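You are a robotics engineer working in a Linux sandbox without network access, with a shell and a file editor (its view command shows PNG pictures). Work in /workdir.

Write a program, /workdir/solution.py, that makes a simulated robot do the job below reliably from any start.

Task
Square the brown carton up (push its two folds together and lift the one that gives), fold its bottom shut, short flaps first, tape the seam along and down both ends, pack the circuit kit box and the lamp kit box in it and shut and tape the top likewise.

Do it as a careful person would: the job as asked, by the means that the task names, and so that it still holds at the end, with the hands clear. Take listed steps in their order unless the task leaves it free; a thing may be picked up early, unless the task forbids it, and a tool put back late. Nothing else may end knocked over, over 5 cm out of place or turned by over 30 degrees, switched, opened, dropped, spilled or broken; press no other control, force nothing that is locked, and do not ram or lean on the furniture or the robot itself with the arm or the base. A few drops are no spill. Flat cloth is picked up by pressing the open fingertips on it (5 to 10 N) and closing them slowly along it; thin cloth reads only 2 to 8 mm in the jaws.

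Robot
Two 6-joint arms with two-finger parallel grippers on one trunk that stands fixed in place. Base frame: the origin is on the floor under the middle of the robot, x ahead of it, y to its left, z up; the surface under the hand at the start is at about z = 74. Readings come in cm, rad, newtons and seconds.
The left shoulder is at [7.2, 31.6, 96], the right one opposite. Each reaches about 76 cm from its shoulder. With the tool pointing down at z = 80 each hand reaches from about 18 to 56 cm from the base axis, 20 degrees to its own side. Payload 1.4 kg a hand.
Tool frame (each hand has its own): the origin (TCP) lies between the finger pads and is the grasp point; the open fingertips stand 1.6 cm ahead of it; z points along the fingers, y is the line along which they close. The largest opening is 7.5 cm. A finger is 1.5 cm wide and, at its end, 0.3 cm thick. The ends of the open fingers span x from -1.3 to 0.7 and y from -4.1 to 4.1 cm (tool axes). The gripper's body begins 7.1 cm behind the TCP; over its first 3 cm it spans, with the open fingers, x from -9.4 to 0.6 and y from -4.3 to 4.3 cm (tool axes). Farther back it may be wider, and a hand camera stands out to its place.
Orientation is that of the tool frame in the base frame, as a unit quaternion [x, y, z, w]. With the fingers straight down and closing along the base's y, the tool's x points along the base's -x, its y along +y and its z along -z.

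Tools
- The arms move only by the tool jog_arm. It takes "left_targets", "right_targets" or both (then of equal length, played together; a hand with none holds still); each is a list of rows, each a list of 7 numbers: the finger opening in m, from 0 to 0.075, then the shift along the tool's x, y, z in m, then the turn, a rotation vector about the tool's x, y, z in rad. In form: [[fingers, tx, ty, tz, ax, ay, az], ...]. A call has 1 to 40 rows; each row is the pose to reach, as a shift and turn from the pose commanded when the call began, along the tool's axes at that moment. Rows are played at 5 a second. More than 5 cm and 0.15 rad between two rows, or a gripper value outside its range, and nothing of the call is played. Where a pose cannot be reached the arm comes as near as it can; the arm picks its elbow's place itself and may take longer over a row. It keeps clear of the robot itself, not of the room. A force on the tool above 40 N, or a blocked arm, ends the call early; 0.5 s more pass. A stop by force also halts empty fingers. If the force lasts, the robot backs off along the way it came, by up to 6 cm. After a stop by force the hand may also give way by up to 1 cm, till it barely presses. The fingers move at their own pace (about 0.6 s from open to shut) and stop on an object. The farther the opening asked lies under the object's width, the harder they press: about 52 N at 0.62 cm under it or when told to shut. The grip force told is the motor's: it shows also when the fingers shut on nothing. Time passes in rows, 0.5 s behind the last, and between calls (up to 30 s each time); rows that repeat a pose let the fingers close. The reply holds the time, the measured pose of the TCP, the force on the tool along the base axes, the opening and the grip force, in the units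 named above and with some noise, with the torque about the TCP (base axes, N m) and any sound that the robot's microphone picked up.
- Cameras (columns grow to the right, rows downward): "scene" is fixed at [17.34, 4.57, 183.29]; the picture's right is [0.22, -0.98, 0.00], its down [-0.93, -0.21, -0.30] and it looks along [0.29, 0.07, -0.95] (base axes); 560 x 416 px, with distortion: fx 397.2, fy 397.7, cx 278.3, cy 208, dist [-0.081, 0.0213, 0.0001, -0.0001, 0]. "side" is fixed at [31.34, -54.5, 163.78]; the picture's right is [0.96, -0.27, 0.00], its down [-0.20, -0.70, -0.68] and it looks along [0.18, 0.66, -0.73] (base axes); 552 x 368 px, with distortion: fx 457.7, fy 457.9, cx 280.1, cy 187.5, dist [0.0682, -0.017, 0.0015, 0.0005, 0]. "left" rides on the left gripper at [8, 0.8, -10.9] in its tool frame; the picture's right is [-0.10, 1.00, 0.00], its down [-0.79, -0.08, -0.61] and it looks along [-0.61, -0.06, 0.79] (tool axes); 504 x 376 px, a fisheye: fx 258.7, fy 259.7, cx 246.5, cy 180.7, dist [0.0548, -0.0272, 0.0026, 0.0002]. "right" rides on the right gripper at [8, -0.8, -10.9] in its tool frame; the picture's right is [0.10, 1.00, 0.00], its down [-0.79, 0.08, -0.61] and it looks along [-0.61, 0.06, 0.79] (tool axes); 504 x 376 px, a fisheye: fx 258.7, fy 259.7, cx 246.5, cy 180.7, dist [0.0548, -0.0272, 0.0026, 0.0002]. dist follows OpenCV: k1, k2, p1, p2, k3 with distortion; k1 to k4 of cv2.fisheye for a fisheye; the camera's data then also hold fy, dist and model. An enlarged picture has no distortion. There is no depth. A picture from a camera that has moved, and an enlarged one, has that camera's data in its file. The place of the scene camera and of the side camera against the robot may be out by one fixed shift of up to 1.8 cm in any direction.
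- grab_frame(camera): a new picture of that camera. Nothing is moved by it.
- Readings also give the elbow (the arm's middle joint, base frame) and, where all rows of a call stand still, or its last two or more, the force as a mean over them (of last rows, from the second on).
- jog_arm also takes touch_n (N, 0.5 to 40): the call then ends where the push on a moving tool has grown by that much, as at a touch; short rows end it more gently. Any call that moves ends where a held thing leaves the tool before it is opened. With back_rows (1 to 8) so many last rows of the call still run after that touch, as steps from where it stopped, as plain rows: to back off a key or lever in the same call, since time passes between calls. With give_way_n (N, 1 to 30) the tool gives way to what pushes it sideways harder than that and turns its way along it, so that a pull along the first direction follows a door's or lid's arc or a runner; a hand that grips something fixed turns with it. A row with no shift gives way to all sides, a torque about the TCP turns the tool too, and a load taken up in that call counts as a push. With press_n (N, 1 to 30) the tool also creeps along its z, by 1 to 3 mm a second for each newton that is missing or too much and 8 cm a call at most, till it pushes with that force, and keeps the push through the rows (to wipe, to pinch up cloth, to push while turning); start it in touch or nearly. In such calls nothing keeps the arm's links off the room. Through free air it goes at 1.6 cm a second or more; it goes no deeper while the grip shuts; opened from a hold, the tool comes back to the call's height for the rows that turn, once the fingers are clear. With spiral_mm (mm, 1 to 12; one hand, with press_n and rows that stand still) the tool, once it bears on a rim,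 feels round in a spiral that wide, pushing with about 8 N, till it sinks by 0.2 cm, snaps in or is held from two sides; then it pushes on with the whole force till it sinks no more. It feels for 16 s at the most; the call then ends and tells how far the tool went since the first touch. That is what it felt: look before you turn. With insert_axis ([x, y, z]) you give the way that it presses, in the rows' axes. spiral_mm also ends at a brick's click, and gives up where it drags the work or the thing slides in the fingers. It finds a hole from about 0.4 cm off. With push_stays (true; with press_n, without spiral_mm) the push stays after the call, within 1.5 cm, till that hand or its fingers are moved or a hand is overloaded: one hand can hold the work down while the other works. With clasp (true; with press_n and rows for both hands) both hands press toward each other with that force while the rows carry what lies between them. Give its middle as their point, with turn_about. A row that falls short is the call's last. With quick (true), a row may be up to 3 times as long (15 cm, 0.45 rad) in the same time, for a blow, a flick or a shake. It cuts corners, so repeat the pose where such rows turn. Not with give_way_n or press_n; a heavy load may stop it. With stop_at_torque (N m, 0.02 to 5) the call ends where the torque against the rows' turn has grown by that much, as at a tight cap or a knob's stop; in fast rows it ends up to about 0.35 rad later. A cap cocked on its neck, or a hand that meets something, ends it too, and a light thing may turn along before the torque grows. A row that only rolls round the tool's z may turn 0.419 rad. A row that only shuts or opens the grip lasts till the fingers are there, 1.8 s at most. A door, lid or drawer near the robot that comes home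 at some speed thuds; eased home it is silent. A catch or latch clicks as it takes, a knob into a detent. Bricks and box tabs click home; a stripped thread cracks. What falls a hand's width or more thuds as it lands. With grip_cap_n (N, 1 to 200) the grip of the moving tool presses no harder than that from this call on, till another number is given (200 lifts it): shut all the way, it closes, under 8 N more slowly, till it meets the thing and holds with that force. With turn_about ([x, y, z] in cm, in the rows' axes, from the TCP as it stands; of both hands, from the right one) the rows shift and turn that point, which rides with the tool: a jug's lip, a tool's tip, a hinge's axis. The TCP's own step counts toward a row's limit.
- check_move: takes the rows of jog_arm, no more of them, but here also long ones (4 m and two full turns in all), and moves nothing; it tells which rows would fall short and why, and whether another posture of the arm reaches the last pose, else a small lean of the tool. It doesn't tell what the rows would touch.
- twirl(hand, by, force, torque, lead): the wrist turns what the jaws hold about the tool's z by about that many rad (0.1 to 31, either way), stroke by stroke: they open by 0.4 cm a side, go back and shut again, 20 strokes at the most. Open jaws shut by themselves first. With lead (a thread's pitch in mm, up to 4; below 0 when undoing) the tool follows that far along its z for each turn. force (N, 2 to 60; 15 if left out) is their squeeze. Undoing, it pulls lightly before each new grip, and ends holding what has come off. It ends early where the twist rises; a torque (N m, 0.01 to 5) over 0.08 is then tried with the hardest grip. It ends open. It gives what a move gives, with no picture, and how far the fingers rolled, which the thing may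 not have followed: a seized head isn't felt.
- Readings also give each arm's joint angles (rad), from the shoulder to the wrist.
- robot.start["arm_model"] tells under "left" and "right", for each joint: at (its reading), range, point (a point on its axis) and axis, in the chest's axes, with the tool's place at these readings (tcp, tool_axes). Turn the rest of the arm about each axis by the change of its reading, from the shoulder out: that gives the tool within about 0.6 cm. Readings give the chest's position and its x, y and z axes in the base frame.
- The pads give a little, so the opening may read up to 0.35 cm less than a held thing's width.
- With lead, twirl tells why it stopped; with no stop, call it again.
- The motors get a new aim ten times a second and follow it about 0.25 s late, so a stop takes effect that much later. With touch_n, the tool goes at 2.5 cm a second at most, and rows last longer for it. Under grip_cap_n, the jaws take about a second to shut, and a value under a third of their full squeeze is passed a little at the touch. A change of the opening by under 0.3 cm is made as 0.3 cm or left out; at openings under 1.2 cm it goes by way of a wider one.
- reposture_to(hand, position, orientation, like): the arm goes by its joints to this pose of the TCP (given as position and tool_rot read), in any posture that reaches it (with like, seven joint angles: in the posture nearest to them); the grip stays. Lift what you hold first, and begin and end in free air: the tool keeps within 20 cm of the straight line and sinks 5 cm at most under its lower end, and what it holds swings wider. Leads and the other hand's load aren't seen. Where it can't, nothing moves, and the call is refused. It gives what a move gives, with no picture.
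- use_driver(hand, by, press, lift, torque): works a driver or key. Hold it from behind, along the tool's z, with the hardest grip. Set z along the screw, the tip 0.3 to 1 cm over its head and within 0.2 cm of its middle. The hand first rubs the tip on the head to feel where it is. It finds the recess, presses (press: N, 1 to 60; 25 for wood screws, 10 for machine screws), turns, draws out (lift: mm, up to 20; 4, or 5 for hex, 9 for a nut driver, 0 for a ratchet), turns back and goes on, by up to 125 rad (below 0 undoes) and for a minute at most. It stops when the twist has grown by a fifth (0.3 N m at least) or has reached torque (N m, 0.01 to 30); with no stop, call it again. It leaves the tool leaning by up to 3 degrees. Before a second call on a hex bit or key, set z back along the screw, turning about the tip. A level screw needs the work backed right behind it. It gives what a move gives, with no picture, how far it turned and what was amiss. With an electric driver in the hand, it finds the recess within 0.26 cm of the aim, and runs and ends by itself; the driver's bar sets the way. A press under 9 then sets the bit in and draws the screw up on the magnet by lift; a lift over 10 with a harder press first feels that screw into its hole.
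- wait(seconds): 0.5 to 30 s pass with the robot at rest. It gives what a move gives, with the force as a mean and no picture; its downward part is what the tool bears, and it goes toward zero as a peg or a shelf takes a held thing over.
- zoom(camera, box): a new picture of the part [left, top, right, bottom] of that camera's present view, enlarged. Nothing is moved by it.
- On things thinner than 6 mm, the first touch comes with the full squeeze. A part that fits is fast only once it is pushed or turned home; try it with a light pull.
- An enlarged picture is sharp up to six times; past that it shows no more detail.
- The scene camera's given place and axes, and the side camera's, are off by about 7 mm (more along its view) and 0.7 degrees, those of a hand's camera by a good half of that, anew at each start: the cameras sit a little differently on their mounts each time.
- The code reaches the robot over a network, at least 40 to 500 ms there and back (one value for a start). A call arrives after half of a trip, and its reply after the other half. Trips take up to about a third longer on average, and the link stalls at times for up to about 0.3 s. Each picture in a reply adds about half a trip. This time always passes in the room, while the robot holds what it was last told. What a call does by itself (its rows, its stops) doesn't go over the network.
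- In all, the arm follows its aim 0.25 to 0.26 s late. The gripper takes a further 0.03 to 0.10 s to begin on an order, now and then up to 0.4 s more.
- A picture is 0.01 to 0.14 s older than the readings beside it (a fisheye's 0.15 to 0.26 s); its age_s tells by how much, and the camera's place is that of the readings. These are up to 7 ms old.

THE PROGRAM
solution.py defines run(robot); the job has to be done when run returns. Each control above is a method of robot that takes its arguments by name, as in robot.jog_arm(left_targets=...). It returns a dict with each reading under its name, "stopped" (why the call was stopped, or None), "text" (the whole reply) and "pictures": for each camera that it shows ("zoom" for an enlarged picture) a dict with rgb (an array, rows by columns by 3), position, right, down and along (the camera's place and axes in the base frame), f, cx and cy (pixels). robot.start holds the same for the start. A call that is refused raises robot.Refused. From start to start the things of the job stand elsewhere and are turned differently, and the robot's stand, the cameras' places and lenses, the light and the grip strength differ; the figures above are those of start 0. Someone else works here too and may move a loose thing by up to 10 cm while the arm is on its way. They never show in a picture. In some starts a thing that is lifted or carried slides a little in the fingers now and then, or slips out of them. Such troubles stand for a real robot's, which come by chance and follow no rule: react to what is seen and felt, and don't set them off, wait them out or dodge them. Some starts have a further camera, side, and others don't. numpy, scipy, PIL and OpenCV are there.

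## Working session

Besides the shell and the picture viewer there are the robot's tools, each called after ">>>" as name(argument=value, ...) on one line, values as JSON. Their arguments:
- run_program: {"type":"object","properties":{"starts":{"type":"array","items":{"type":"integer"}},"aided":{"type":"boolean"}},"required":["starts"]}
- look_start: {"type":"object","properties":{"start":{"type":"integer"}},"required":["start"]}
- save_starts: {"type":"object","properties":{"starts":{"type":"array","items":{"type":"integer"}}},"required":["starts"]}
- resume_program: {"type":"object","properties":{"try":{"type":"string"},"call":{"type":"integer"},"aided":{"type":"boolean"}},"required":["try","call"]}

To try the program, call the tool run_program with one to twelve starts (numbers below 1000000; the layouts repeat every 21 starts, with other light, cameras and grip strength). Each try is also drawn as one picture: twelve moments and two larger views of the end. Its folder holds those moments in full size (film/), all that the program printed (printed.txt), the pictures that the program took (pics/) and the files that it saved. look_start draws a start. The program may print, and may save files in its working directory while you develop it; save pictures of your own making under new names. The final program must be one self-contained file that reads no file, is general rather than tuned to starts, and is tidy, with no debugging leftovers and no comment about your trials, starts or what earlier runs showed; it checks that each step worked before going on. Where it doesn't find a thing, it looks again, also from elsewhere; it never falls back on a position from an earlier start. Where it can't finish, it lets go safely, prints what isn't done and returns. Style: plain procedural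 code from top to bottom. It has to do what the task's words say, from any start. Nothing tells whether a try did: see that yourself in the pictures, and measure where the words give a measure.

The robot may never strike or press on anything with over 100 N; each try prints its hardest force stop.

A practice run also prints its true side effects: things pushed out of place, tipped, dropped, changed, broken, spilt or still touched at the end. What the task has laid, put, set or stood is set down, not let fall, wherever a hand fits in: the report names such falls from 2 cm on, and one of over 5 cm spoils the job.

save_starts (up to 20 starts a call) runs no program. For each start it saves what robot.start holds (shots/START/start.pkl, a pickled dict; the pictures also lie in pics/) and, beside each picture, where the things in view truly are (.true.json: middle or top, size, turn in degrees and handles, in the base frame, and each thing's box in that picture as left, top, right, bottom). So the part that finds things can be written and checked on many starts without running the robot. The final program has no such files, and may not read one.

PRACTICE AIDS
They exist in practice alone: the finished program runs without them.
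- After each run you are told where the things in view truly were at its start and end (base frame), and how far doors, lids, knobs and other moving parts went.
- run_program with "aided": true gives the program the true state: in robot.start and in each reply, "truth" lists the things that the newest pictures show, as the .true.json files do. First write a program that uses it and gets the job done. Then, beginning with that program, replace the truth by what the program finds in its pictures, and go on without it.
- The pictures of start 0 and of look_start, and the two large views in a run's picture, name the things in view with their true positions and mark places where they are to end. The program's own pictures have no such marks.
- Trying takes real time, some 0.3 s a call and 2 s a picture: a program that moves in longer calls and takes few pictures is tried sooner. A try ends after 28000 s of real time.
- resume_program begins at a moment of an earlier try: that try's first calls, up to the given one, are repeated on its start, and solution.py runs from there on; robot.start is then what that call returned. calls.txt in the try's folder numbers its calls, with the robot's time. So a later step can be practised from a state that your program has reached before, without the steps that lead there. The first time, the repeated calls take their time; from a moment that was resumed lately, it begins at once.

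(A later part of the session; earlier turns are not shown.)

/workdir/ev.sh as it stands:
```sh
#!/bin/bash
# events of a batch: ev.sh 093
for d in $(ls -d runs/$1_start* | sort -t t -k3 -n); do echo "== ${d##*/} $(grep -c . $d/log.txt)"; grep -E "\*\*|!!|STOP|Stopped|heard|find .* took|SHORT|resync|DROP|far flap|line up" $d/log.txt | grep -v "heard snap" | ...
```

>>> run_program(starts=[86,87,88,89,90,91,92,93,94,95,96], aided=true)

```text
start 86: the program ran to its end; ended at 981 s after 411 calls; force stops 0; side effects: none; picture: runs/112_start86/film.png
truly, at the start (base frame, cm): brown carton middle [48.0, 4.7, 74.2], turned -104.0 degrees; circuit kit box middle [49.1, 32.3, 77.2], turned 18.0 degrees; brown carton inside top [43.6, 5.8, 81.8], turned -104.0 degrees; lamp kit box middle [45.8, 46.6, 77.2], turned -130.0 degrees; red tape gun middle [54.0, -29.7, 76.9], turned 16.0 degrees; brown carton right bottom flap middle [35.2, -11.1, 74.4], turned to -0.0 degrees (shut 90.0, open 0.0); brown carton right wall middle [43.4, -13.2, 74.4], turned to 2.0 degrees (shut 90.0, open 0.0); brown carton back bottom flap middle [35.7, -7.6, 75.1], turned to 0.0 degrees (shut 90.0, open 0.0); brown carton back wall middle [44.3, -9.8, 75.1], turned to 178.0 degrees (shut 90.0, open 0.0); brown carton back top flap middle [52.9, -12.0, 75.1], turned to 0.0 degrees (shut 90.0, open 0.0); scrap tray middle [56.5, -63.0, 75.5], turned -90.0 degrees
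truly, at the end (base frame, cm): brown carton middle [41.4, -5.1, 79.2], turned 8.0 degrees; circuit kit box middle [42.6, -17.8, 78.0], turned -172.0 degrees; lamp kit box middle [41.9, -10.7, 78.0], turned 12.0 degrees; brown carton left top flap middle [35.3, -13.6, 83.9], turned to 90.0 degrees (shut 90.0, open 0.0); brown carton back wall middle [43.8, -20.3, 79.2], turned to 91.4 degrees (shut 90.0, open 0.0); brown carton left wall middle [31.5, -14.2, 79.2], turned to 88.6 degrees (shut 90.0, open 0.0); brown carton back top flap middle [43.3, -16.5, 84.3], turned to 90.0 degrees (shut 90.0, open 0.0); brown carton left bottom flap middle [35.3, -13.6, 74.5], turned to 89.7 degrees (shut 90.0, open 0.0); red tape gun middle [54.1, -29.6, 76.9], turned 16.0 degrees; scrap tray middle [56.5, -63.0, 75.5], turned -90.0 degrees; brown carton back bottom flap middle [43.3, -16.5, 74.2], turned to 90.0 degrees (shut 90.0, open 0.0)
truly, parts that move: brown carton right bottom flap turns from 90 (shut) to 0 (open) degrees: -0 at the start, -0 to 123.7 on the way, 89.7 at the end; brown carton right wall turns from 90 (shut) to 0 (open) degrees: 2 at the start, 2 to 135.1 on the way, 88.6 at the end; brown carton back bottom flap turns from 90 (shut) to 0 (open) degrees: 0 at the start, -1.5 to 90.3 on the way, 90 at the end; brown carton back wall turns from 90 (shut) to 0 (open) degrees: 178 at the start, 45 to 178 on the way, 91.4 at the end; brown carton back top flap turns from 90 (shut) to 0 (open) degrees: 0 at the start, 0 to 90.3 on the way, 90 at the end; brown carton front bottom flap turns from 90 (shut) to 0 (open) degrees: 0 at the start, -0.4 to 90.3 on the way, 90 at the end; brown carton left bottom flap turns from 90 (shut) to 0 (open) degrees: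 0 at the start, 0 to 125 on the way, 89.7 at the end; brown carton left wall turns from 90 (shut) to 0 (open) degrees: 2 at the start, 2 to 135.1 on the way, 88.6 at the end

start 87: the program ran to its end; ended at 965 s after 434 calls; force stops 0; side effects: none; picture: runs/112_start87/film.png
truly, at the start (base frame, cm): brown carton middle [47.0, 9.5, 74.2], turned -90.0 degrees; circuit kit box middle [49.5, 28.0, 77.2], turned 2.0 degrees; brown carton inside top [42.5, 9.5, 81.8], turned -90.0 degrees; lamp kit box middle [50.0, 35.8, 77.2], turned 173.0 degrees; brown carton back bottom flap middle [38.1, -5.5, 75.1], turned to 0.0 degrees (shut 90.0, open 0.0); brown carton right bottom flap middle [38.5, -9.0, 74.4], turned to -0.0 degrees (shut 90.0, open 0.0); brown carton front bottom flap middle [38.1, 9.5, 74.2], turned to 0.0 degrees (shut 90.0, open 0.0); brown carton left bottom flap middle [38.5, 13.0, 74.8], turned to 0.0 degrees (shut 90.0, open 0.0); brown carton back wall middle [47.0, -5.5, 75.1], turned to 178.0 degrees (shut 90.0, open 0.0); brown carton right wall middle [47.0, -9.0, 74.4], turned to 2.0 degrees (shut 90.0, open 0.0); brown carton left wall middle [47.0, 13.0, 74.8], turned to 2.0 degrees (shut 90.0, open 0.0); brown carton back top flap middle [55.9, -5.5, 75.1], turned to 0.0 degrees (shut 90.0, open 0.0); brown carton right top flap middle [55.5, -9.0, 74.4], turned to -0.0 degrees (shut 90.0, open 0.0); brown carton front top flap middle [55.9, 9.5, 74.2], turned to 0.0 degrees (shut 90.0, open 0.0); brown carton left top flap middle [55.5, 13.0, 74.8], turned to 0.0 degrees (shut 90.0, open 0.0); red tape gun middle [50.4, -29.6, 76.9], turned 10.0 degrees
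truly, at the end (base frame, cm): brown carton middle [41.7, -2.7, 79.2], turned 12.0 degrees; circuit kit box middle [41.9, -7.9, 78.0], turned -168.0 degrees; brown carton inside top [43.3, -10.2, 74.8], turned 12.0 degrees; lamp kit box middle [42.9, -15.6, 78.0], turned 12.0 degrees; brown carton left top flap middle [36.2, -11.7, 83.9], turned to 90.0 degrees (shut 90.0, open 0.0); red tape gun middle [50.8, -29.9, 76.9], turned 10.0 degrees; brown carton left wall middle [32.5, -12.6, 79.2], turned to 89.0 degrees (shut 90.0, open 0.0); brown carton back wall middle [45.1, -17.7, 79.2], turned to 91.0 degrees (shut 90.0, open 0.0); brown carton back top flap middle [44.3, -14.0, 84.3], turned to 90.1 degrees (shut 90.0, open 0.0); scrap tray middle [56.5, -63.0, 75.5], turned -90.0 degrees; brown carton left bottom flap middle [36.2, -11.7, 74.5], turned to 89.7 degrees (shut 90.0, open 0.0)
truly, parts that move: brown carton back bottom flap turns from 90 (shut) to 0 (open) degrees: 0 at the start, -1.8 to 90.3 on the way, 90 at the end; brown carton right bottom flap turns from 90 (shut) to 0 (open) degrees: -0 at the start, -0 to 123 on the way, 89.7 at the end; brown carton front bottom flap turns from 90 (shut) to 0 (open) degrees: 0 at the start, 0 to 90.3 on the way, 90 at the end; brown carton left bottom flap turns from 90 (shut) to 0 (open) degrees: 0 at the start, 0 to 122.1 on the way, 89.7 at the end; brown carton back wall turns from 90 (shut) to 0 (open) degrees: 178 at the start, 45 to 178 on the way, 91 at the end; brown carton right wall turns from 90 (shut) to 0 (open) degrees: 2 at the start, 2 to 135.1 on the way, 89 at the end; brown carton left wall turns from 90 (shut) to 0 (open) degrees: 2 at the start, 2 to 135.1 on the way, 89 at the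 end; brown carton back top flap turns from 90 (shut) to 0 (open) degrees: 0 at the start, -0.4 to 90.3 on the way, 90.1 at the end

start 88: the program ran to its end; ended at 894 s after 427 calls; force stops 0; side effects: none; picture: runs/112_start88/film.png
truly, at the start (base frame, cm): circuit kit box middle [52.8, 20.5, 77.2], turned -151.0 degrees; brown carton inside top [46.8, 0.9, 81.8], turned -116.0 degrees; lamp kit box middle [56.5, 34.2, 77.2], turned 31.0 degrees; red tape gun middle [49.3, -39.7, 76.9], turned 13.0 degrees; brown carton right wall middle [42.6, -17.7, 74.4], turned to 2.0 degrees (shut 90.0, open 0.0); brown carton right bottom flap middle [35.0, -13.9, 74.4], turned to -0.0 degrees (shut 90.0, open 0.0); brown carton right top flap middle [50.2, -21.5, 74.4], turned to -0.0 degrees (shut 90.0, open 0.0); brown carton back wall middle [44.2, -14.5, 75.1], turned to 178.0 degrees (shut 90.0, open 0.0); brown carton back bottom flap middle [36.2, -10.6, 75.1], turned to 0.0 degrees (shut 90.0, open 0.0); brown carton back top flap middle [52.1, -18.5, 75.1], turned to 0.0 degrees (shut 90.0, open 0.0)
truly, at the end (base frame, cm): brown carton middle [46.2, -11.1, 79.2], turned -3.0 degrees; circuit kit box middle [44.4, -23.8, 78.0], turned -3.0 degrees; brown carton inside top [45.8, -18.8, 74.8], turned -3.0 degrees; lamp kit box middle [45.8, -16.5, 78.0], turned -179.0 degrees; brown carton left top flap middle [38.5, -18.3, 83.9], turned to 90.0 degrees (shut 90.0, open 0.0); brown carton back wall middle [45.5, -26.4, 79.2], turned to 90.5 degrees (shut 90.0, open 0.0); brown carton back top flap middle [45.7, -22.6, 84.3], turned to 90.1 degrees (shut 90.0, open 0.0); red tape gun middle [49.7, -39.8, 76.9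], turned 13.0 degrees; brown carton left wall middle [34.7, -18.1, 79.2], turned to 89.5 degrees (shut 90.0, open 0.0); brown carton left bottom flap middle [38.5, -18.3, 74.5], turned to 89.7 degrees (shut 90.0, open 0.0); brown carton back bottom flap middle [45.7, -22.6, 74.2], turned to 90.0 degrees (shut 90.0, open 0.0); brown carton front top flap middle [46.0, -14.9, 84.3], turned to 90.3 degrees (shut 90.0, open 0.0); brown carton right top flap middle [53.2, -19.2, 83.9], turned to 90.0 degrees (shut 90.0, open 0.0)
truly, parts that move: brown carton right wall turns from 90 (shut) to 0 (open) degrees: 2 at the start, 2 to 135.1 on the way, 89.5 at the end; brown carton right bottom flap turns from 90 (shut) to 0 (open) degrees: -0 at the start, -0 to 121.9 on the way, 89.7 at the end; brown carton right top flap turns from 90 (shut) to 0 (open) degrees: -0 at the start, -1.3 to 105.5 on the way, 90 at the end; brown carton back wall turns from 90 (shut) to 0 (open) degrees: 178 at the start, 45 to 178 on the way, 90.5 at the end; brown carton back bottom flap turns from 90 (shut) to 0 (open) degrees: 0 at the start, -1.7 to 90.3 on the way, 90 at the end; brown carton back top flap turns from 90 (shut) to 0 (open) degrees: 0 at the start, -0.3 to 90.3 on the way, 90.1 at the end; brown carton front bottom flap turns from 90 (shut) to 0 (open) degrees: 0 at the start, -1.3 to 90.3 on the way, 90 at the end; brown carton left bottom flap turns from 90 (shut) to 0 (open) degrees: 0 at the start, 0 to 122.2 on the way, 89.7 at the end

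start 89: the program ran to its end; ended at 883 s after 442 calls; force stops 0; side effects: none; picture: runs/112_start89/film.png
truly, at the start (base frame, cm): brown carton middle [48.7, 0.0, 74.2], turned -100.0 degrees; circuit kit box middle [50.2, 19.3, 77.2], turned 28.0 degrees; brown carton inside top [44.3, 0.8, 81.8], turned -100.0 degrees; lamp kit box middle [59.9, 35.2, 77.2], turned 144.0 degrees; brown carton back bottom flap middle [37.2, -13.2, 75.1], turned to 0.0 degrees (shut 90.0, open 0.0); brown carton right bottom flap middle [37.0, -16.7, 74.4], turned to -0.0 degrees (shut 90.0, open 0.0); brown carton front bottom flap middle [39.9, 1.6, 74.2], turned to 0.0 degrees (shut 90.0, open 0.0); brown carton left bottom flap middle [40.9, 5.0, 74.8], turned to 0.0 degrees (shut 90.0, open 0.0); brown carton back wall middle [46.0, -14.8, 75.1], turned to 178.0 degrees (shut 90.0, open 0.0); brown carton right wall middle [45.3, -18.2, 74.4], turned to 2.0 degrees (shut 90.0, open 0.0); brown carton left wall middle [49.3, 3.4, 74.8], turned to 2.0 degrees (shut 90.0, open 0.0); brown carton back top flap middle [54.7, -16.3, 75.1], turned to 0.0 degrees (shut 90.0, open 0.0); brown carton right top flap middle [53.7, -19.7, 74.4], turned to -0.0 degrees (shut 90.0, open 0.0); brown carton front top flap middle [57.4, -1.6, 74.2], turned to 0.0 degrees (shut 90.0, open 0.0); brown carton left top flap middle [57.7, 1.9, 74.8], turned to 0.0 degrees (shut 90.0, open 0.0)
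truly, at the end (base frame, cm): brown carton middle [41.7, -3.7, 79.2], turned 14.0 degrees; circuit kit box middle [43.5, -16.5, 78.0], turned -166.0 degrees; brown carton inside top [43.6, -11.2, 74.8], turned 14.0 degrees; lamp kit box middle [42.5, -9.4, 78.0], turned 16.0 degrees; brown carton left top flap middle [36.6, -12.9, 83.9], turned to 90.0 degrees (shut 90.0, open 0.0); brown carton left wall middle [32.9, -13.9, 79.2], turned to 88.7 degrees (shut 90.0, open 0.0); red tape gun middle [54.4, -36.9, 76.9], turned 35.0 degrees; brown carton back wall middle [45.8, -18.5, 79.2], turned to 91.3 degrees (shut 90.0, open 0.0); brown carton back top flap middle [44.9, -14.8, 84.3], turned to 90.0 degrees (shut 90.0, open 0.0); brown carton left bottom flap middle [36.6, -12.9, 74.5], turned to 89.7 degrees (shut 90.0, open 0.0); brown carton back bottom flap middle [44.9, -14.8, 74.2], turned to 90.0 degrees (shut 90.0, open 0.0)
truly, parts that move: brown carton back bottom flap turns from 90 (shut) to 0 (open) degrees: 0 at the start, -1.8 to 90.3 on the way, 90 at the end; brown carton right bottom flap turns from 90 (shut) to 0 (open) degrees: -0 at the start, -0 to 122.2 on the way, 89.7 at the end; brown carton front bottom flap turns from 90 (shut) to 0 (open) degrees: 0 at the start, -0.6 to 90.3 on the way, 90 at the end; brown carton left bottom flap turns from 90 (shut) to 0 (open) degrees: 0 at the start, 0 to 123.4 on the way, 89.7 at the end; brown carton back wall turns from 90 (shut) to 0 (open) degrees: 178 at the start, 45 to 178 on the way, 91.3 at the end; brown carton right wall turns from 90 (shut) to 0 (open) degrees: 2 at the start, 2 to 135 on the way, 88.7 at the end; brown carton left wall turns from 90 (shut) to 0 (open) degrees: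 2 at the start, 2 to 135 on the way, 88.7 at the end; brown carton back top flap turns from 90 (shut) to 0 (open) degrees: 0 at the start, -0.4 to 90.3 on the way, 90 at the end

start 90: the program ran to its end; ended at 983 s after 502 calls; force stops 0; side effects: none; picture: runs/112_start90/film.png
truly, at the start (base frame, cm): brown carton middle [52.0, 14.5, 74.2], turned -90.0 degrees; circuit kit box middle [57.8, 31.5, 77.2], turned -2.0 degrees; brown carton inside top [47.5, 14.5, 81.8], turned -90.0 degrees; lamp kit box middle [50.6, 43.7, 77.2], turned -52.0 degrees; red tape gun middle [55.4, -24.6, 76.9], turned 10.0 degrees; brown carton right bottom flap middle [43.5, -4.0, 74.4], turned to -0.0 degrees (shut 90.0, open 0.0); scrap tray middle [61.5, -58.0, 75.5], turned -90.0 degrees; brown carton back bottom flap middle [43.1, -0.5, 75.1], turned to 0.0 degrees (shut 90.0, open 0.0)
truly, at the end (base frame, cm): brown carton middle [44.0, -2.9, 79.2], turned 8.0 degrees; circuit kit box middle [44.1, -15.8, 78.0], turned -172.0 degrees; brown carton inside top [45.1, -10.5, 74.8], turned 8.0 degrees; lamp kit box middle [43.5, -8.7, 78.0], turned -169.0 degrees; brown carton left top flap middle [37.6, -11.7, 83.9], turned to 90.0 degrees (shut 90.0, open 0.0); brown carton back wall middle [45.8, -18.2, 79.2], turned to 88.4 degrees (shut 90.0, open 0.0); brown carton left wall middle [33.9, -12.2, 79.2], turned to 91.6 degrees (shut 90.0, open 0.0); brown carton back top flap middle [45.3, -14.4, 84.3], turned to 90.1 degrees (shut 90.0, open 0.0)
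truly, parts that move: brown carton right bottom flap turns from 90 (shut) to 0 (open) degrees: -0 at the start, -0.1 to 120 on the way, 89.7 at the end; brown carton back bottom flap turns from 90 (shut) to 0 (open) degrees: 0 at the start, -1.8 to 90.3 on the way, 90 at the end; brown carton left bottom flap turns from 90 (shut) to 0 (open) degrees: 0 at the start, 0 to 121.2 on the way, 89.7 at the end; brown carton front bottom flap turns from 90 (shut) to 0 (open) degrees: 0 at the start, -0.3 to 90.3 on the way, 90 at the end; brown carton back wall turns from 90 (shut) to 0 (open) degrees: 178 at the start, 45 to 178 on the way, 88.4 at the end; brown carton left wall turns from 90 (shut) to 0 (open) degrees: 2 at the start, 2 to 135 on the way, 91.6 at the end; brown carton left top flap turns from 90 (shut) to 0 (open) degrees: 0 at the start, -2.7 to 103.1 on the way, 90 at the end; brown carton back top flap turns from 90 (shut) to 0 (open) degrees: 0 at the start, -1.8 to 90.3 on the way, 90.1 at the end

start 91: the program ran to its end; ended at 928 s after 440 calls; force stops 0; side effects: none; picture: runs/112_start91/film.png
truly, at the start (base frame, cm): brown carton middle [52.0, 4.5, 74.2], turned -90.0 degrees; circuit kit box middle [60.1, 20.4, 77.2], turned -3.0 degrees; brown carton inside top [47.5, 4.5, 81.8], turned -90.0 degrees; lamp kit box middle [52.5, 42.1, 77.2], turned 51.0 degrees; red tape gun middle [55.4, -34.6, 76.9], turned 10.0 degrees; brown carton right bottom flap middle [43.5, -14.0, 74.4], turned to -0.0 degrees (shut 90.0, open 0.0); brown carton back bottom flap middle [43.1, -10.5, 75.1], turned to 0.0 degrees (shut 90.0, open 0.0); brown carton right wall middle [52.0, -14.0, 74.4], turned to 2.0 degrees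 (shut 90.0, open 0.0); brown carton back wall middle [52.0, -10.5, 75.1], turned to 178.0 degrees (shut 90.0, open 0.0)
truly, at the end (base frame, cm): brown carton middle [44.5, -8.4, 79.2], turned 3.0 degrees; circuit kit box middle [44.5, -13.8, 78.0], turned -173.0 degrees; brown carton inside top [44.9, -16.0, 74.8], turned 3.0 degrees; lamp kit box middle [44.6, -21.2, 78.0], turned -177.0 degrees; brown carton left top flap middle [37.6, -16.4, 83.9], turned to 90.0 degrees (shut 90.0, open 0.0); brown carton back wall middle [45.5, -23.7, 79.2], turned to 90.8 degrees (shut 90.0, open 0.0); brown carton back top flap middle [45.3, -19.9, 84.3], turned to 90.1 degrees (shut 90.0, open 0.0); brown carton left wall middle [33.8, -16.7, 79.2], turned to 89.2 degrees (shut 90.0, open 0.0); brown carton left bottom flap middle [37.6, -16.4, 74.5], turned to 89.7 degrees (shut 90.0, open 0.0); red tape gun middle [55.7, -35.0, 76.9], turned 10.0 degrees; brown carton back bottom flap middle [45.3, -19.9, 74.2], turned to 90.0 degrees (shut 90.0, open 0.0); brown carton front top flap middle [44.7, -12.2, 84.3], turned to 90.3 degrees (shut 90.0, open 0.0); brown carton right top flap middle [52.4, -15.7, 83.9], turned to 90.0 degrees (shut 90.0, open 0.0)
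truly, parts that move: brown carton right bottom flap turns from 90 (shut) to 0 (open) degrees: -0 at the start, -0 to 122.2 on the way, 89.7 at the end; brown carton back bottom flap turns from 90 (shut) to 0 (open) degrees: 0 at the start, -1.9 to 90.3 on the way, 90 at the end; brown carton right wall turns from 90 (shut) to 0 (open) degrees: 2 at the start, 2 to 135 on the way, 89.2 at the end; brown carton back wall turns from 90 (shut) to 0 (open) degrees: 178 at the start, 45 to 178 on the way, 90.8 at the end; brown carton front bottom flap turns from 90 (shut) to 0 (open) degrees: 0 at the start, -0.2 to 90.3 on the way, 90 at the end; brown carton left bottom flap turns from 90 (shut) to 0 (open) degrees: 0 at the start, 0 to 124.9 on the way, 89.7 at the end; brown carton back top flap turns from 90 (shut) to 0 (open) degrees: 0 at the start, 0 to 90.3 on the way, 90.1 at the end; brown carton left wall turns from 90 (shut) to 0 (open) degrees: 2 at the start, 2 to 135 on the way, 89.2 at the end

start 92: the program ran to its end; ended at 916 s after 441 calls; force stops 0; side effects: none; picture: runs/112_start92/film.png
truly, at the start (base frame, cm): brown carton middle [47.9, 15.3, 74.2], turned -24.0 degrees; circuit kit box middle [43.7, 34.5, 77.2], turned -5.0 degrees; brown carton inside top [46.1, 11.2, 81.8], turned -24.0 degrees; lamp kit box middle [50.2, 45.1, 77.2], turned -23.0 degrees; brown carton left bottom flap middle [41.2, 9.0, 74.8], turned to 0.0 degrees (shut 90.0, open 0.0); brown carton left top flap middle [48.2, 24.5, 74.8], turned to 0.0 degrees (shut 90.0, open 0.0); brown carton front bottom flap middle [44.3, 7.2, 74.2], turned to 0.0 degrees (shut 90.0, open 0.0); brown carton front top flap middle [51.6,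 23.4, 74.2], turned to 0.0 degrees (shut 90.0, open 0.0); brown carton left wall middle [44.7, 16.7, 74.8], turned to 2.0 degrees (shut 90.0, open 0.0); brown carton back bottom flap middle [57.9, 1.0, 75.1], turned to 0.0 degrees (shut 90.0, open 0.0); brown carton back wall middle [61.6, 9.1, 75.1], turned to 178.0 degrees (shut 90.0, open 0.0); red tape gun middle [53.6, -20.3, 76.9], turned -6.0 degrees; brown carton back top flap middle [65.3, 17.2, 75.1], turned to 0.0 degrees (shut 90.0, open 0.0)
truly, at the end (base frame, cm): brown carton middle [39.4, -0.8, 79.2], turned 17.0 degrees; circuit kit box middle [40.1, -6.1, 78.0], turned -161.0 degrees; brown carton inside top [41.7, -8.2, 74.8], turned 17.0 degrees; lamp kit box middle [41.9, -13.4, 78.0], turned -163.0 degrees; brown carton left top flap middle [34.7, -10.3, 83.9], turned to 90.0 degrees (shut 90.0, open 0.0); brown carton left wall middle [31.0, -11.4, 79.2], turned to 89.6 degrees (shut 90.0, open 0.0); scrap tray middle [56.5, -58.0, 75.5], turned -90.0 degrees; brown carton back wall middle [44.0, -15.5, 79.2], turned to 90.4 degrees (shut 90.0, open 0.0); brown carton back top flap middle [42.9, -11.9, 84.3], turned to 90.1 degrees (shut 90.0, open 0.0)
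truly, parts that move: brown carton left bottom flap turns from 90 (shut) to 0 (open) degrees: 0 at the start, 0 to 125 on the way, 89.7 at the end; brown carton left top flap turns from 90 (shut) to 0 (open) degrees: 0 at the start, 0 to 103.2 on the way, 90 at the end; brown carton front bottom flap turns from 90 (shut) to 0 (open) degrees: 0 at the start, -0.3 to 90.3 on the way, 90 at the end; brown carton front top flap turns from 90 (shut) to 0 (open) degrees: 0 at the start, -2.1 to 90.3 on the way, 90.3 at the end; brown carton left wall turns from 90 (shut) to 0 (open) degrees: 2 at the start, 2 to 135.1 on the way, 89.6 at the end; brown carton back bottom flap turns from 90 (shut) to 0 (open) degrees: 0 at the start, -1.7 to 90.3 on the way, 90 at the end; brown carton back wall turns from 90 (shut) to 0 (open) degrees: 178 at the start, 45 to 178 on the way, 90.4 at the end; brown carton back top flap turns from 90 (shut) to 0 (open) degrees: 0 at the start, -0.5 to 90.3 on the way, 90.1 at the end

start 93: the program ran to its end; ended at 1056 s after 429 calls; force stops 0; side effects: none; picture: runs/112_start93/film.png
truly, at the start (base frame, cm): brown carton middle [42.0, -0.5, 74.2], turned -90.0 degrees; circuit kit box middle [49.9, 18.2, 77.2], turned 165.0 degrees; brown carton inside top [37.5, -0.5, 81.8], turned -90.0 degrees; lamp kit box middle [42.0, 35.9, 77.2], turned -128.0 degrees; brown carton back bottom flap middle [33.1, -15.5, 75.1], turned to 0.0 degrees (shut 90.0, open 0.0); brown carton front bottom flap middle [33.1, -0.5, 74.2], turned to 0.0 degrees (shut 90.0, open 0.0); brown carton left bottom flap middle [33.5, 3.0, 74.8], turned to 0.0 degrees (shut 90.0, open 0.0); brown carton right bottom flap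 middle [33.5, -19.0, 74.4], turned to -0.0 degrees (shut 90.0, open 0.0); brown carton back wall middle [42.0, -15.5, 75.1], turned to 178.0 degrees (shut 90.0, open 0.0); brown carton left wall middle [42.0, 3.0, 74.8], turned to 2.0 degrees (shut 90.0, open 0.0); brown carton right wall middle [42.0, -19.0, 74.4], turned to 2.0 degrees (shut 90.0, open 0.0); brown carton back top flap middle [50.9, -15.5, 75.1], turned to 0.0 degrees (shut 90.0, open 0.0); brown carton front top flap middle [50.9, -0.5, 74.2], turned to 0.0 degrees (shut 90.0, open 0.0); brown carton left top flap middle [50.5, 3.0, 74.8], turned to 0.0 degrees (shut 90.0, open 0.0); brown carton right top flap middle [50.5, -19.0, 74.4], turned to -0.0 degrees (shut 90.0, open 0.0); red tape gun middle [45.4, -39.6, 76.9], turned 10.0 degrees
truly, at the end (base frame, cm): brown carton middle [42.6, -3.3, 79.2], turned 11.0 degrees; circuit kit box middle [44.6, -15.9, 78.0], turned 11.0 degrees; brown carton inside top [44.1, -10.8, 74.8], turned 11.0 degrees; lamp kit box middle [43.5, -8.6, 78.0], turned 16.0 degrees; red tape gun middle [45.9, -39.7, 76.9], turned 9.0 degrees; brown carton left top flap middle [37.0, -12.2, 83.9], turned to 90.0 degrees (shut 90.0, open 0.0); brown carton left wall middle [33.3, -13.0, 79.2], turned to 88.8 degrees (shut 90.0, open 0.0); brown carton back wall middle [45.9, -18.3, 79.2], turned to 91.2 degrees (shut 90.0, open 0.0); brown carton back top flap middle [45.2, -14.6, 84.3], turned to 90.1 degrees (shut 90.0, open 0.0); scrap tray middle [51.5, -73.0, 75.5], turned -90.0 degrees; brown carton left bottom flap middle [37.0, -12.2, 74.5], turned to 89.7 degrees (shut 90.0, open 0.0)
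truly, parts that move: brown carton back bottom flap turns from 90 (shut) to 0 (open) degrees: 0 at the start, -1.6 to 90.3 on the way, 90 at the end; brown carton front bottom flap turns from 90 (shut) to 0 (open) degrees: 0 at the start, 0 to 90.3 on the way, 90 at the end; brown carton left bottom flap turns from 90 (shut) to 0 (open) degrees: 0 at the start, 0 to 126.9 on the way, 89.7 at the end; brown carton right bottom flap turns from 90 (shut) to 0 (open) degrees: -0 at the start, -0 to 124.7 on the way, 89.7 at the end; brown carton back wall turns from 90 (shut) to 0 (open) degrees: 178 at the start, 45 to 178 on the way, 91.2 at the end; brown carton left wall turns from 90 (shut) to 0 (open) degrees: 2 at the start, 2 to 135.1 on the way, 88.8 at the end; brown carton right wall turns from 90 (shut) to 0 (open) degrees: 2 at the start, 2 to 135.1 on the way, 88.8 at the end; brown carton back top flap turns from 90 (shut) to 0 (open) degrees: 0 at the start, -0.7 to 90.3 on the way, 90.1 at the end

start 94: the program ran to its end; ended at 1039 s after 449 calls; force stops 0; side effects: none; picture: runs/112_start94/film.png
truly, at the start (base frame, cm): brown carton middle [49.7, 2.6, 74.2], turned -82.0 degrees; circuit kit box middle [64.0, 23.0, 77.2], turned 174.0 degrees; brown carton inside top [45.3, 2.0, 81.8], turned -82.0 degrees; lamp kit box middle [50.5, 36.1, 77.2], turned 179.0 degrees; brown carton right bottom flap middle [43.9, -16.9, 74.4], turned to -0.0 degrees (shut 90.0, open 0.0); brown carton back bottom flap middle [43.0, -13.5, 75.1], turned to 0.0 degrees (shut 90.0, open 0.0); brown carton back wall middle [51.8, -12.2, 75.1], turned to 178.0 degrees (shut 90.0, open 0.0); red tape gun middle [66.0, -37.6,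 76.9], turned -3.0 degrees
truly, at the end (base frame, cm): brown carton middle [44.4, -8.8, 79.2], turned 3.0 degrees; circuit kit box middle [43.7, -13.8, 78.0], turned 7.0 degrees; brown carton inside top [44.8, -16.5, 74.8], turned 3.0 degrees; lamp kit box middle [44.3, -21.6, 78.0], turned 3.0 degrees; brown carton left top flap middle [37.6, -16.9, 83.9], turned to 90.0 degrees (shut 90.0, open 0.0); brown carton back wall middle [45.4, -24.1, 79.2], turned to 90.6 degrees (shut 90.0, open 0.0); brown carton back top flap middle [45.2, -20.3, 84.3], turned to 90.0 degrees (shut 90.0, open 0.0); brown carton left wall middle [33.7, -17.1, 79.2], turned to 89.4 degrees (shut 90.0, open 0.0); brown carton left bottom flap middle [37.6, -16.9, 74.5], turned to 89.7 degrees (shut 90.0, open 0.0); brown carton back bottom flap middle [45.2, -20.3, 74.2], turned to 90.0 degrees (shut 90.0, open 0.0); brown carton front top flap middle [44.6, -12.6, 84.3], turned to 90.3 degrees (shut 90.0, open 0.0); brown carton right top flap middle [52.3, -16.1, 83.9], turned to 90.0 degrees (shut 90.0, open 0.0)
truly, parts that move: brown carton right bottom flap turns from 90 (shut) to 0 (open) degrees: -0 at the start, -0 to 122.2 on the way, 89.7 at the end; brown carton back bottom flap turns from 90 (shut) to 0 (open) degrees: 0 at the start, -1.7 to 90.3 on the way, 90 at the end; brown carton back wall turns from 90 (shut) to 0 (open) degrees: 178 at the start, 45 to 178 on the way, 90.6 at the end; brown carton front bottom flap turns from 90 (shut) to 0 (open) degrees: 0 at the start, 0 to 90.3 on the way, 90 at the end; brown carton left bottom flap turns from 90 (shut) to 0 (open) degrees: 0 at the start, 0 to 124.3 on the way, 89.7 at the end; brown carton left wall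 turns from 90 (shut) to 0 (open) degrees: 2 at the start, 2 to 135.1 on the way, 89.4 at the end; brown carton back top flap turns from 90 (shut) to 0 (open) degrees: 0 at the start, 0 to 90.3 on the way, 90 at the end; brown carton left top flap turns from 90 (shut) to 0 (open) degrees: 0 at the start, 0 to 103 on the way, 90 at the end

start 95: the program ran to its end; ended at 866 s after 436 calls; force stops 0; side effects: none; picture: runs/112_start95/film.png
truly, at the start (base frame, cm): circuit kit box middle [38.2, 38.4, 77.2], turned 106.0 degrees; brown carton inside top [48.4, 8.0, 81.8], turned -87.0 degrees; lamp kit box middle [48.8, 43.9, 77.2], turned 90.0 degrees; red tape gun middle [47.9, -25.8, 76.9], turned -13.0 degrees; brown carton right bottom flap middle [45.2, -10.6, 74.4], turned to -0.0 degrees (shut 90.0, open 0.0); brown carton back bottom flap middle [44.7, -7.1, 75.1], turned to 0.0 degrees (shut 90.0, open 0.0); scrap tray middle [51.5, -63.0, 75.5], turned -90.0 degrees; brown carton right wall middle [53.7, -10.2, 74.4], turned to 2.0 degrees (shut 90.0, open 0.0); brown carton back wall middle [53.6, -6.7, 75.1], turned to 178.0 degrees (shut 90.0, open 0.0)
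truly, at the end (base frame, cm): brown carton middle [41.1, -3.7, 79.2], turned 10.0 degrees; circuit kit box middle [42.3, -16.5, 78.0], turned 10.0 degrees; brown carton inside top [42.5, -11.3, 74.8], turned 10.0 degrees; lamp kit box middle [41.4, -9.5, 78.0], turned -167.0 degrees; scrap tray middle [51.5, -63.0, 75.5], turned -90.0 degrees; brown carton left top flap middle [35.4, -12.5, 83.9], turned to 90.0 degrees (shut 90.0, open 0.0); brown carton back wall middle [44.2, -18.8, 79.2], turned to 91.3 degrees (shut 90.0, open 0.0); brown carton left wall middle [31.6, -13.3, 79.2], turned to 88.7 degrees (shut 90.0, open 0.0); brown carton back top flap middle [43.5, -15.1, 84.3], turned to 90.1 degrees (shut 90.0, open 0.0); red tape gun middle [48.3, -25.7, 76.9], turned -13.0 degrees; brown carton left bottom flap middle [35.4, -12.5, 74.5], turned to 89.7 degrees (shut 90.0, open 0.0)
truly, parts that move: brown carton right bottom flap turns from 90 (shut) to 0 (open) degrees: -0 at the start, -0.2 to 119.7 on the way, 89.7 at the end; brown carton back bottom flap turns from 90 (shut) to 0 (open) degrees: 0 at the start, -1.7 to 90.3 on the way, 90 at the end; brown carton right wall turns from 90 (shut) to 0 (open) degrees: 2 at the start, 2 to 135.1 on the way, 88.7 at the end; brown carton back wall turns from 90 (shut) to 0 (open) degrees: 178 at the start, 45 to 178 on the way, 91.3 at the end; brown carton left bottom flap turns from 90 (shut) to 0 (open) degrees: 0 at the start, 0 to 124 on the way, 89.7 at the end; brown carton front bottom flap turns from 90 (shut) to 0 (open) degrees: 0 at the start, -0.4 to 90.3 on the way, 90 at the end; brown carton left wall turns from 90 (shut) to 0 (open) degrees: 2 at the start, 2 to 135 on the way, 88.7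 at the end; brown carton right top flap turns from 90 (shut) to 0 (open) degrees: -0 at the start, -0 to 105.3 on the way, 90 at the end

start 96: the program ran to its end; ended at 908 s after 459 calls; force stops 0; side effects: none; picture: runs/112_start96/film.png
truly, at the start (base frame, cm): brown carton middle [50.3, 9.7, 74.2], turned -106.0 degrees; circuit kit box middle [46.3, 26.7, 77.2], turned 0.0 degrees; brown carton inside top [46.0, 10.9, 81.8], turned -106.0 degrees; lamp kit box middle [38.3, 41.5, 77.2], turned -58.0 degrees; red tape gun middle [45.9, -27.6, 76.9], turned 20.0 degrees; brown carton right bottom flap middle [36.9, -5.6, 74.4], turned to -0.0 degrees (shut 90.0, open 0.0); brown carton right wall middle [45.0, -8.1, 74.4], turned to 2.0 degrees (shut 90.0, open 0.0); scrap tray middle [51.5, -63.0, 75.5], turned -90.0 degrees; brown carton back bottom flap middle [37.5, -2.2, 75.1], turned to 0.0 degrees (shut 90.0, open 0.0); brown carton back wall middle [46.0, -4.7, 75.1], turned to 178.0 degrees (shut 90.0, open 0.0); brown carton back top flap middle [54.5, -7.2, 75.1], turned to 0.0 degrees (shut 90.0, open 0.0)
truly, at the end (base frame, cm): brown carton middle [41.2, -4.0, 79.2], turned 12.0 degrees; circuit kit box middle [41.4, -9.2, 78.0], turned -166.0 degrees; brown carton inside top [42.8, -11.5, 74.8], turned 12.0 degrees; lamp kit box middle [43.1, -16.6, 78.0], turned -168.0 degrees; red tape gun middle [46.2, -27.8, 76.9], turned 19.0 degrees; scrap tray middle [51.5, -63.0, 75.5], turned -90.0 degrees; brown carton left top flap middle [35.7, -13.0, 83.9], turned to 90.0 degrees (shut 90.0, open 0.0); brown carton left wall middle [32.0, -13.8, 79.2], turned to 89.4 degrees (shut 90.0, open 0.0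); brown carton back wall middle [44.6, -19.0, 79.2], turned to 90.6 degrees (shut 90.0, open 0.0); brown carton back top flap middle [43.8, -15.2, 84.3], turned to 90.0 degrees (shut 90.0, open 0.0); brown carton left bottom flap middle [35.7, -13.0, 74.5], turned to 89.7 degrees (shut 90.0, open 0.0); buzzer middle [51.5, -82.0, 89.2], turned -90.0 degrees
truly, parts that move: brown carton right bottom flap turns from 90 (shut) to 0 (open) degrees: -0 at the start, -0.1 to 123.4 on the way, 89.7 at the end; brown carton right wall turns from 90 (shut) to 0 (open) degrees: 2 at the start, 2 to 135 on the way, 89.4 at the end; brown carton back bottom flap turns from 90 (shut) to 0 (open) degrees: 0 at the start, -1.9 to 90.3 on the way, 90 at the end; brown carton back wall turns from 90 (shut) to 0 (open) degrees: 178 at the start, 45 to 178 on the way, 90.6 at the end; brown carton back top flap turns from 90 (shut) to 0 (open) degrees: 0 at the start, -0.5 to 90.3 on the way, 90 at the end; brown carton left bottom flap turns from 90 (shut) to 0 (open) degrees: 0 at the start, 0 to 124.4 on the way, 89.7 at the end; brown carton front bottom flap turns from 90 (shut) to 0 (open) degrees: 0 at the start, 0 to 90.3 on the way, 90 at the end; brown carton left wall turns from 90 (shut) to 0 (open) degrees: 2 at the start, 2 to 135 on the way, 89.4 at the end
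```

```bash
cd /workdir; cp -r src old/src_112; W=150 N=40 ./ev.sh 112 | grep -v "kit box moved 1\.[0-9],\|find tape gun took 6" | cut -c1-150; python3 leans.py 112 | tail -9; python3 tapes2.py 111 112
```

```text
== 112_start86 304
== 112_start87 319
!! [0] left margin 0.9 clear 11.6 [52.  3. 90. 87.  0. 52.]
[183] ** tape gun slid in hand 2.0,-1.7,-0.0 tilt 99
[184] ** tape gun slid in hand -1.7,1.3,0.3 tilt 92
== 112_start88 313
== 112_start89 322
[59] ** circuit kit box moved -2.8,5.7,-0.1 tilt 0
[63] find circuit kit box took 3 calls 38.9,29.8,-155.0 -> 36.2,35.4,-155.0
== 112_start90 398
!! [236] right margin -4.7 clear 18.7 [ 3. 68. 14. 82. 74. 91.]
!! [237] right margin -4.7 clear 18.7 [ 3. 68. 14. 82. 74. 91.]
!! [238] right margin -4.7 clear 18.7 [ 3. 68. 14. 82. 74. 91.]
== 112_start91 320
== 112_start92 313
!! [0] right margin 0.9 clear 9.1 [51. 32. 60. 87. -0. 51.]
line up 40.8,-7.5,-165.2 margin 3 8
== 112_start93 310
== 112_start94 331
== 112_start95 317
== 112_start96 330
[46] ** lamp kit box moved 8.1,0.3,0.0 tilt 0
[52] find lamp kit box took 3 calls 37.0,41.5,-56.9 -> 45.1,41.9,-59.0
112_start86 | 78 7.1,14.6 F8,18 w79 | 89 1.7,14.8 F6,2 w104 | 88 2.0,14.2 F-1,18 w106 | left 1.9,14.2 F-3,18 w105 | 112 -3.2,12.5 F1,5 w125 90.9
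11
62 [10.9 13.2 10.6 10.6 61.6] [0.5 0.3 2.5 1.8 2.6]
78 [ 6.3 14.8  6.4 10.7 81.8] [0.5 0.1 1.4 4.5 2.4]
88 [  2.6  14.4  -1.4  20.1 101.9] [0.3 0.1 1.1 1.2 1.8]
left [  2.5  14.3  -1.8  19.5 100.8] [0.3 0.1 0.7 1.3 1.9]
112 [ -3.2  12.6   1.7   4.7 124. ] [0.2 0.1 2.2 1.  1.1]
135 [ -5.7  10.4   6.2  25.3 135. ] [0.3 0.1 0.7 1.9 0. ]
[79.5, 85.5, 88.0, 88.2, 89.7, 90.0, 90.5, 90.6, 90.9, 92.3, 92.4]
112_start86 155 bottom 54 far -0.3 dc 0.2 -0.9 -1.4 -1.7 -0.5 -1.2 -1.3 he**ccpp*dd ########### #####
112_start92 384 top 54 far -1.1 dc 0.6 -0.9 -1.0 -1.6 -1.1 -0.9 -0.9 he*ccpp*dd* ########### #####
111_start78 357 top 60 far -0.1 dc 0.4 -0.3 -0.8 -1.5 -1.1 -0.7 -0.7 he**ccpp*dd* ########### #####
112_start90 239 bottom 75 far 0.9 dc 0.1 -0.1 0.9 0.8 1.2 1.0 1.3 he*c*cp*dd* ########### #####
111_start77 424 top 60 far 0.4 dc 0.3 1.1 1.2 0.8 1.0 1.0 0.9 hec*cpp*dd ########### #####
111_start77 168 bottom 66 far 1.0 dc 0.2 0.7 1.3 0.4 1.1 1.6 1.2 he**ccpp*dd* ########### #####
112_start90 158 bottom 75 far 0.7 dc 0.1 0.8 1.3 0.8 1.6 1.5 1.8 h*e*c*cpppp*dd* ........###
bottom 23 far 0.20±0.61 mid 0.42±0.51 edge 0.11±0.60 corner -0.31±0.57 near 0.37±0.61 dc 0.21±0.12
top 21 far -0.20±0.43 mid 0.09±0.43 edge -0.01±0.52 corner -0.31±0.64 near 0.10±0.49 dc 0.25±0.15
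```

```bash
cd /workdir && cat src/head.txt; sed -n '/^# -* folding/,/^# -* taping/p' /tmp/final.py
```

```text
"""Square a flat carton up, fold and tape its bottom, pack two kit boxes in it, and fold and tape its top.

The things are found by their colours and outlines in the scene camera and the hand cameras. The same pictures give the
errors of the arms' readings, so that all poses below are true ones. The steps of the job are at the end of the file.
"""
# ---------------------------------------------------------------- folding flaps
# These poses are written in the frame W of the carton's upper face: x runs along the seam toward the right hand's end,
# y toward the long flap that is folded first. Flap angles count from upright.

CREASING = 20


def standing(top, short, first, second):
    """The standing carton with its upper flaps at these angles."""
    faces = list(block([-11.2, -7.7, 0], [11.2, 7.7, top]))
    for turn, angle, hinge, half in ((0, first, 7.8, 11), (180, second, 7.8, 11), (90, short, 11.25, 7.3), (270, short, 11.25, 7.3)):
        flap = frame(top * UP, rot("z", turn)) @ frame([0, hinge, 0], rot("x", angle))
        faces.append(at(flap, [[-half, 0, 0], [half, 0, 0], [half, 0, 7.4], [-half, 0, 7.4]]))
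    return {"card": np.array(faces)}


def set_carton(top, *flaps):
    STATE["top"], SHAPES["carton"] = top, standing(top, *flaps)


def deck(place=None):
    return placed(*(PLACE["carton"] if place is None else place), STATE["top"])


def see_flaps(short, *guesses):
    """Look at the standing carton, whose long flaps should be near one of these pairs of angles; gives their angles."""
    set_carton(STATE["top"], short, *guesses[0])
    for _ in range(2):
        picture = look("scene", deck()[:3, 3] - 3 * UP, 26)
        fits = [fit([picture], lambda v: moved(standing(STATE["top"], short, *v[3:]), v[:3]), [*PLACE["carton"], *guess], [3, 3, 10] + [10 if any(guess) else 2] * 2)
                for guess in guesses]
        values, doubt, share = max(fits, key=lambda f: f[2])
        if share > 0.5 and (doubt[:3] < [0.3, 0.3, 1.5]).all():
            PLACE["carton"] = values[:3]
            set_carton(STATE["top"], short, *np.clip(values[3:], 0, 90))
            break
        find("carton")
    return values[3:]


def on_arc(angle, radius, off):
    """How far inward and up from a flap's hinge a point is that lies so far out along the flap and off its outer face."""
    a = np.radians(angle)
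    return radius * np.sin(a) - off * np.cos(a), radius * np.cos(a) + off * np.sin(a)


def on_short(W, hand, angle):
    """Shut fingertips on a short flap: aslant at first, so that they do not slip and let the walls skew, then along the seam."""
    inward, up = on_arc(angle, 5.2, 0.4)
    slant = np.clip((85 - angle) / 40, 0, 1)
    R = tool(20 + 38 * slant, 46) if hand == "left" else tool(180 - 58 * slant, 60 - 14 * slant)
    return W @ tip([SIGN[hand] * (11 - inward), 0, up - 0.2], R, (0.3, 0, 1.6)), 0


def in_corner(W, s, h, roll, opening, off):
    """The right hand with one fingertip in the corner between the short flap and the first long flap, the other outside."""
    return W @ tip([s, 7.45 - off, h], rot("x", roll) @ tool(180, 60), (0.6, opening / 2 + 0.15, 1.6)), opening


def on_wall(W, out, h=-1.5):
    """The open left fingertips by the wall under the second long flap."""
    return W @ tip([3, -7.7 - out, h], tool(90, 25), (-1.0, 0, 1.6)), 7


def astride(W, angle, press=None, side=0.0):
    """The right hand with one fingertip on the first long flap and the other outside its wall."""
    inward, up = on_arc(angle, 5.3, 0.3)
    spot, a = np.array([0.6, 3.15, 1.6]), np.radians(angle)
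    force = np.array([0, -np.cos(a), -np.sin(a)]) * (max(0, angle - 25) / 8 if press is None else press) + [0, -side, 0]
    return W @ tip([3, 7.6 - inward, up + 0.2], rot("x", -18) @ tool(180, 55), spot), 5.9, W[:3, :3] @ force, spot


def poke(W, angle):
    """The left fingertips on the second long flap."""
    inward, up = on_arc(angle, 6 - angle / 150, 0.5)
    return W @ tip([3, inward - 7.6, up + 0.2], tool(109, 12 + 0.35 * max(angle, 0))), 0


def across(W, h, opening, press=0.0, s=3.5):
    """The left fingertips on both sides of the seam."""
    return W @ tip([s, 0, h], tool(165, 35), (0.6, 0, 1.6)), opening, -press * UP


def fold_short(farthest):
    """Fold both short flaps at once, hold them till their creases have set, and keep the left one down."""
    W = deck()
    travel(**{hand: (raised(hand, on_short(W, hand, -25)[0], 3), 0) for hand in HANDS})
    move(**{hand: on_short(W, hand, -20) for hand in HANDS}, hold=1, learn=HANDS)
    for angles in ((0, 15, 30, 45), (55, 65, 77, 90), np.linspace(100, farthest, 3)):
        move(**{hand: [on_short(W, hand, a - SIGN[hand] * max(0, a - 100) / 12) for a in angles] for hand in HANDS}, step=1, hold=1, learn=HANDS)
    call("wait", seconds=CREASING)
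    move(left=[on_short(W, "left", a) for a in (100, 92)], right=[on_short(W, "right", 90), raised("right", on_short(W, "right", 70)[0], 7)], step=1.5)


def pinch_corner(W):
    """With the left short flap held down, press the right one down and tip the first long flap over both."""
    move(right=[in_corner(W, 9, 9, 30, 7.5, 1.3), in_corner(W, 7, 4, 30, 7.5, 1.3)], hold=1, fresh=True)
    move(right=in_corner(W, 6, -0.6, 30, 7.5, 1.3), step=1, hold=1, learn=["right"])
    move(right=[in_corner(W, 6, *way) for way in ((-0.6, 38, 5.5, 0.8), (-0.6, 46, 3.5, 0.5), (-0.4, 48, 2, 0.4), (-0.2, 48, 1.3, 0.4), (0, 48, 0, 0.3))], turn=0.04, hold=3)
    T = raised("left", ARM["left"]["aim"] @ frame([0, 0, -8]), 0.5)
    move(left=[T] + swing("left", T, aside("left", raised("left", T, 4), 25), 4), fresh=True)


def swing_round(place):
    """Slide the carton, pinched at its corner, to a place, and let go of it there."""
    A, B = deck(), deck(place)
    move(right=[in_corner(blend(A, B, s), 6, 0, 48, 0, 0.3) for s in np.linspace(0, 1, 7)[1:]], step=2, turn=0.08, hold=1)
    move(right=in_corner(B, 6, 0, 54, 0, 0.3), turn=0.04, hold=1, learn=["right"])
    settle("right", rounds=2)
    call("wait", seconds=CREASING)
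    move(right=[in_corner(B, 6, *way) for way in ((0, 40, 0, 0.3), (0.1, 32, 0, 0.3), (0.3, 30, 2.6, 1.2), (5, 29, 3.5, 4), (9, 29, 3.5, 6.5))], step=1.5, turn=0.08)
    PLACE["carton"] = np.array(place, float)


def fold_first():
    """Fold the first long flap against the left hand; tell whether it went down."""
    W = deck()
    travel(left=on_wall(W, 5, 0), right=(raised("right", astride(W, 0)[0], 5), 5.9))
    move(left=on_wall(W, 2), right=astride(W, 0), hold=1)
    move(left=on_wall(W, 0), right=astride(W, 15), step=1, hold=1, learn=HANDS)
    move(right=[astride(W, a) for a in (30, 45, 58)], step=0.8, hold=1)
    if np.linalg.norm(miss("right")) > 2:
        move(left=on_wall(W, 5, 2), right=[astride(W, 15), raised("right", astride(W, 0)[0], 5)], step=1, fresh=True)
        return False
    move(right=[astride(W, 75), astride(W, 90, 12)], step=0.8, hold=1)
    return True


def press_far_flap(farthest):
    """Crease the far short flap again, which has risen and bars the first long flap."""
    see_flaps(70, (22, 0))
    W, way = deck(), []
    for angle in (70, 90, farthest - 10):
        inward, up = on_arc(angle, 5.2, 0.4)
        way.append(W @ tip([inward - 11, -2, up - 0.2], tool(180, 62), (0.3, 0, 1.6)))
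    above = way[0] @ frame([0, 0, -9])
    travel(right=(above, 0))
    move(right=way, step=1, hold=1, learn=["right"])
    call("wait", seconds=CREASING)
    move(right=[way[0], above], step=1.5, fresh=True)
    park("right")


def fold_second():
    """Fold the second long flap against the right hand, which holds the first one down, and let both rise."""
    W = deck()
    move(left=[on_wall(W, 3), poke(W, -25), poke(W, -10)], hold=1, fresh=True)
    for angle, side in ((10, 4), (25, 4), (40, 3), (55, 2), (70, 1), (88, 0)):
        move(left=poke(W, angle), right=astride(W, 90, 12, side), step=0.8, hold=1, learn=["left"])
        settle("left", rounds=1, within=0.3)
    move(left=[poke(W, a) for a in (70, 50, 30)] + [frame(5 * UP - 4 * W[:3, 1]) @ poke(W, 30)[0]],
         right=[astride(W, a, 0) for a in (70, 50, 30)] + [frame(5 * UP + 8 * W[:3, 1]) @ astride(W, 30)[0]], step=1.5, hold=1, fresh=True)


# ---------------------------------------------------------------- taping
```

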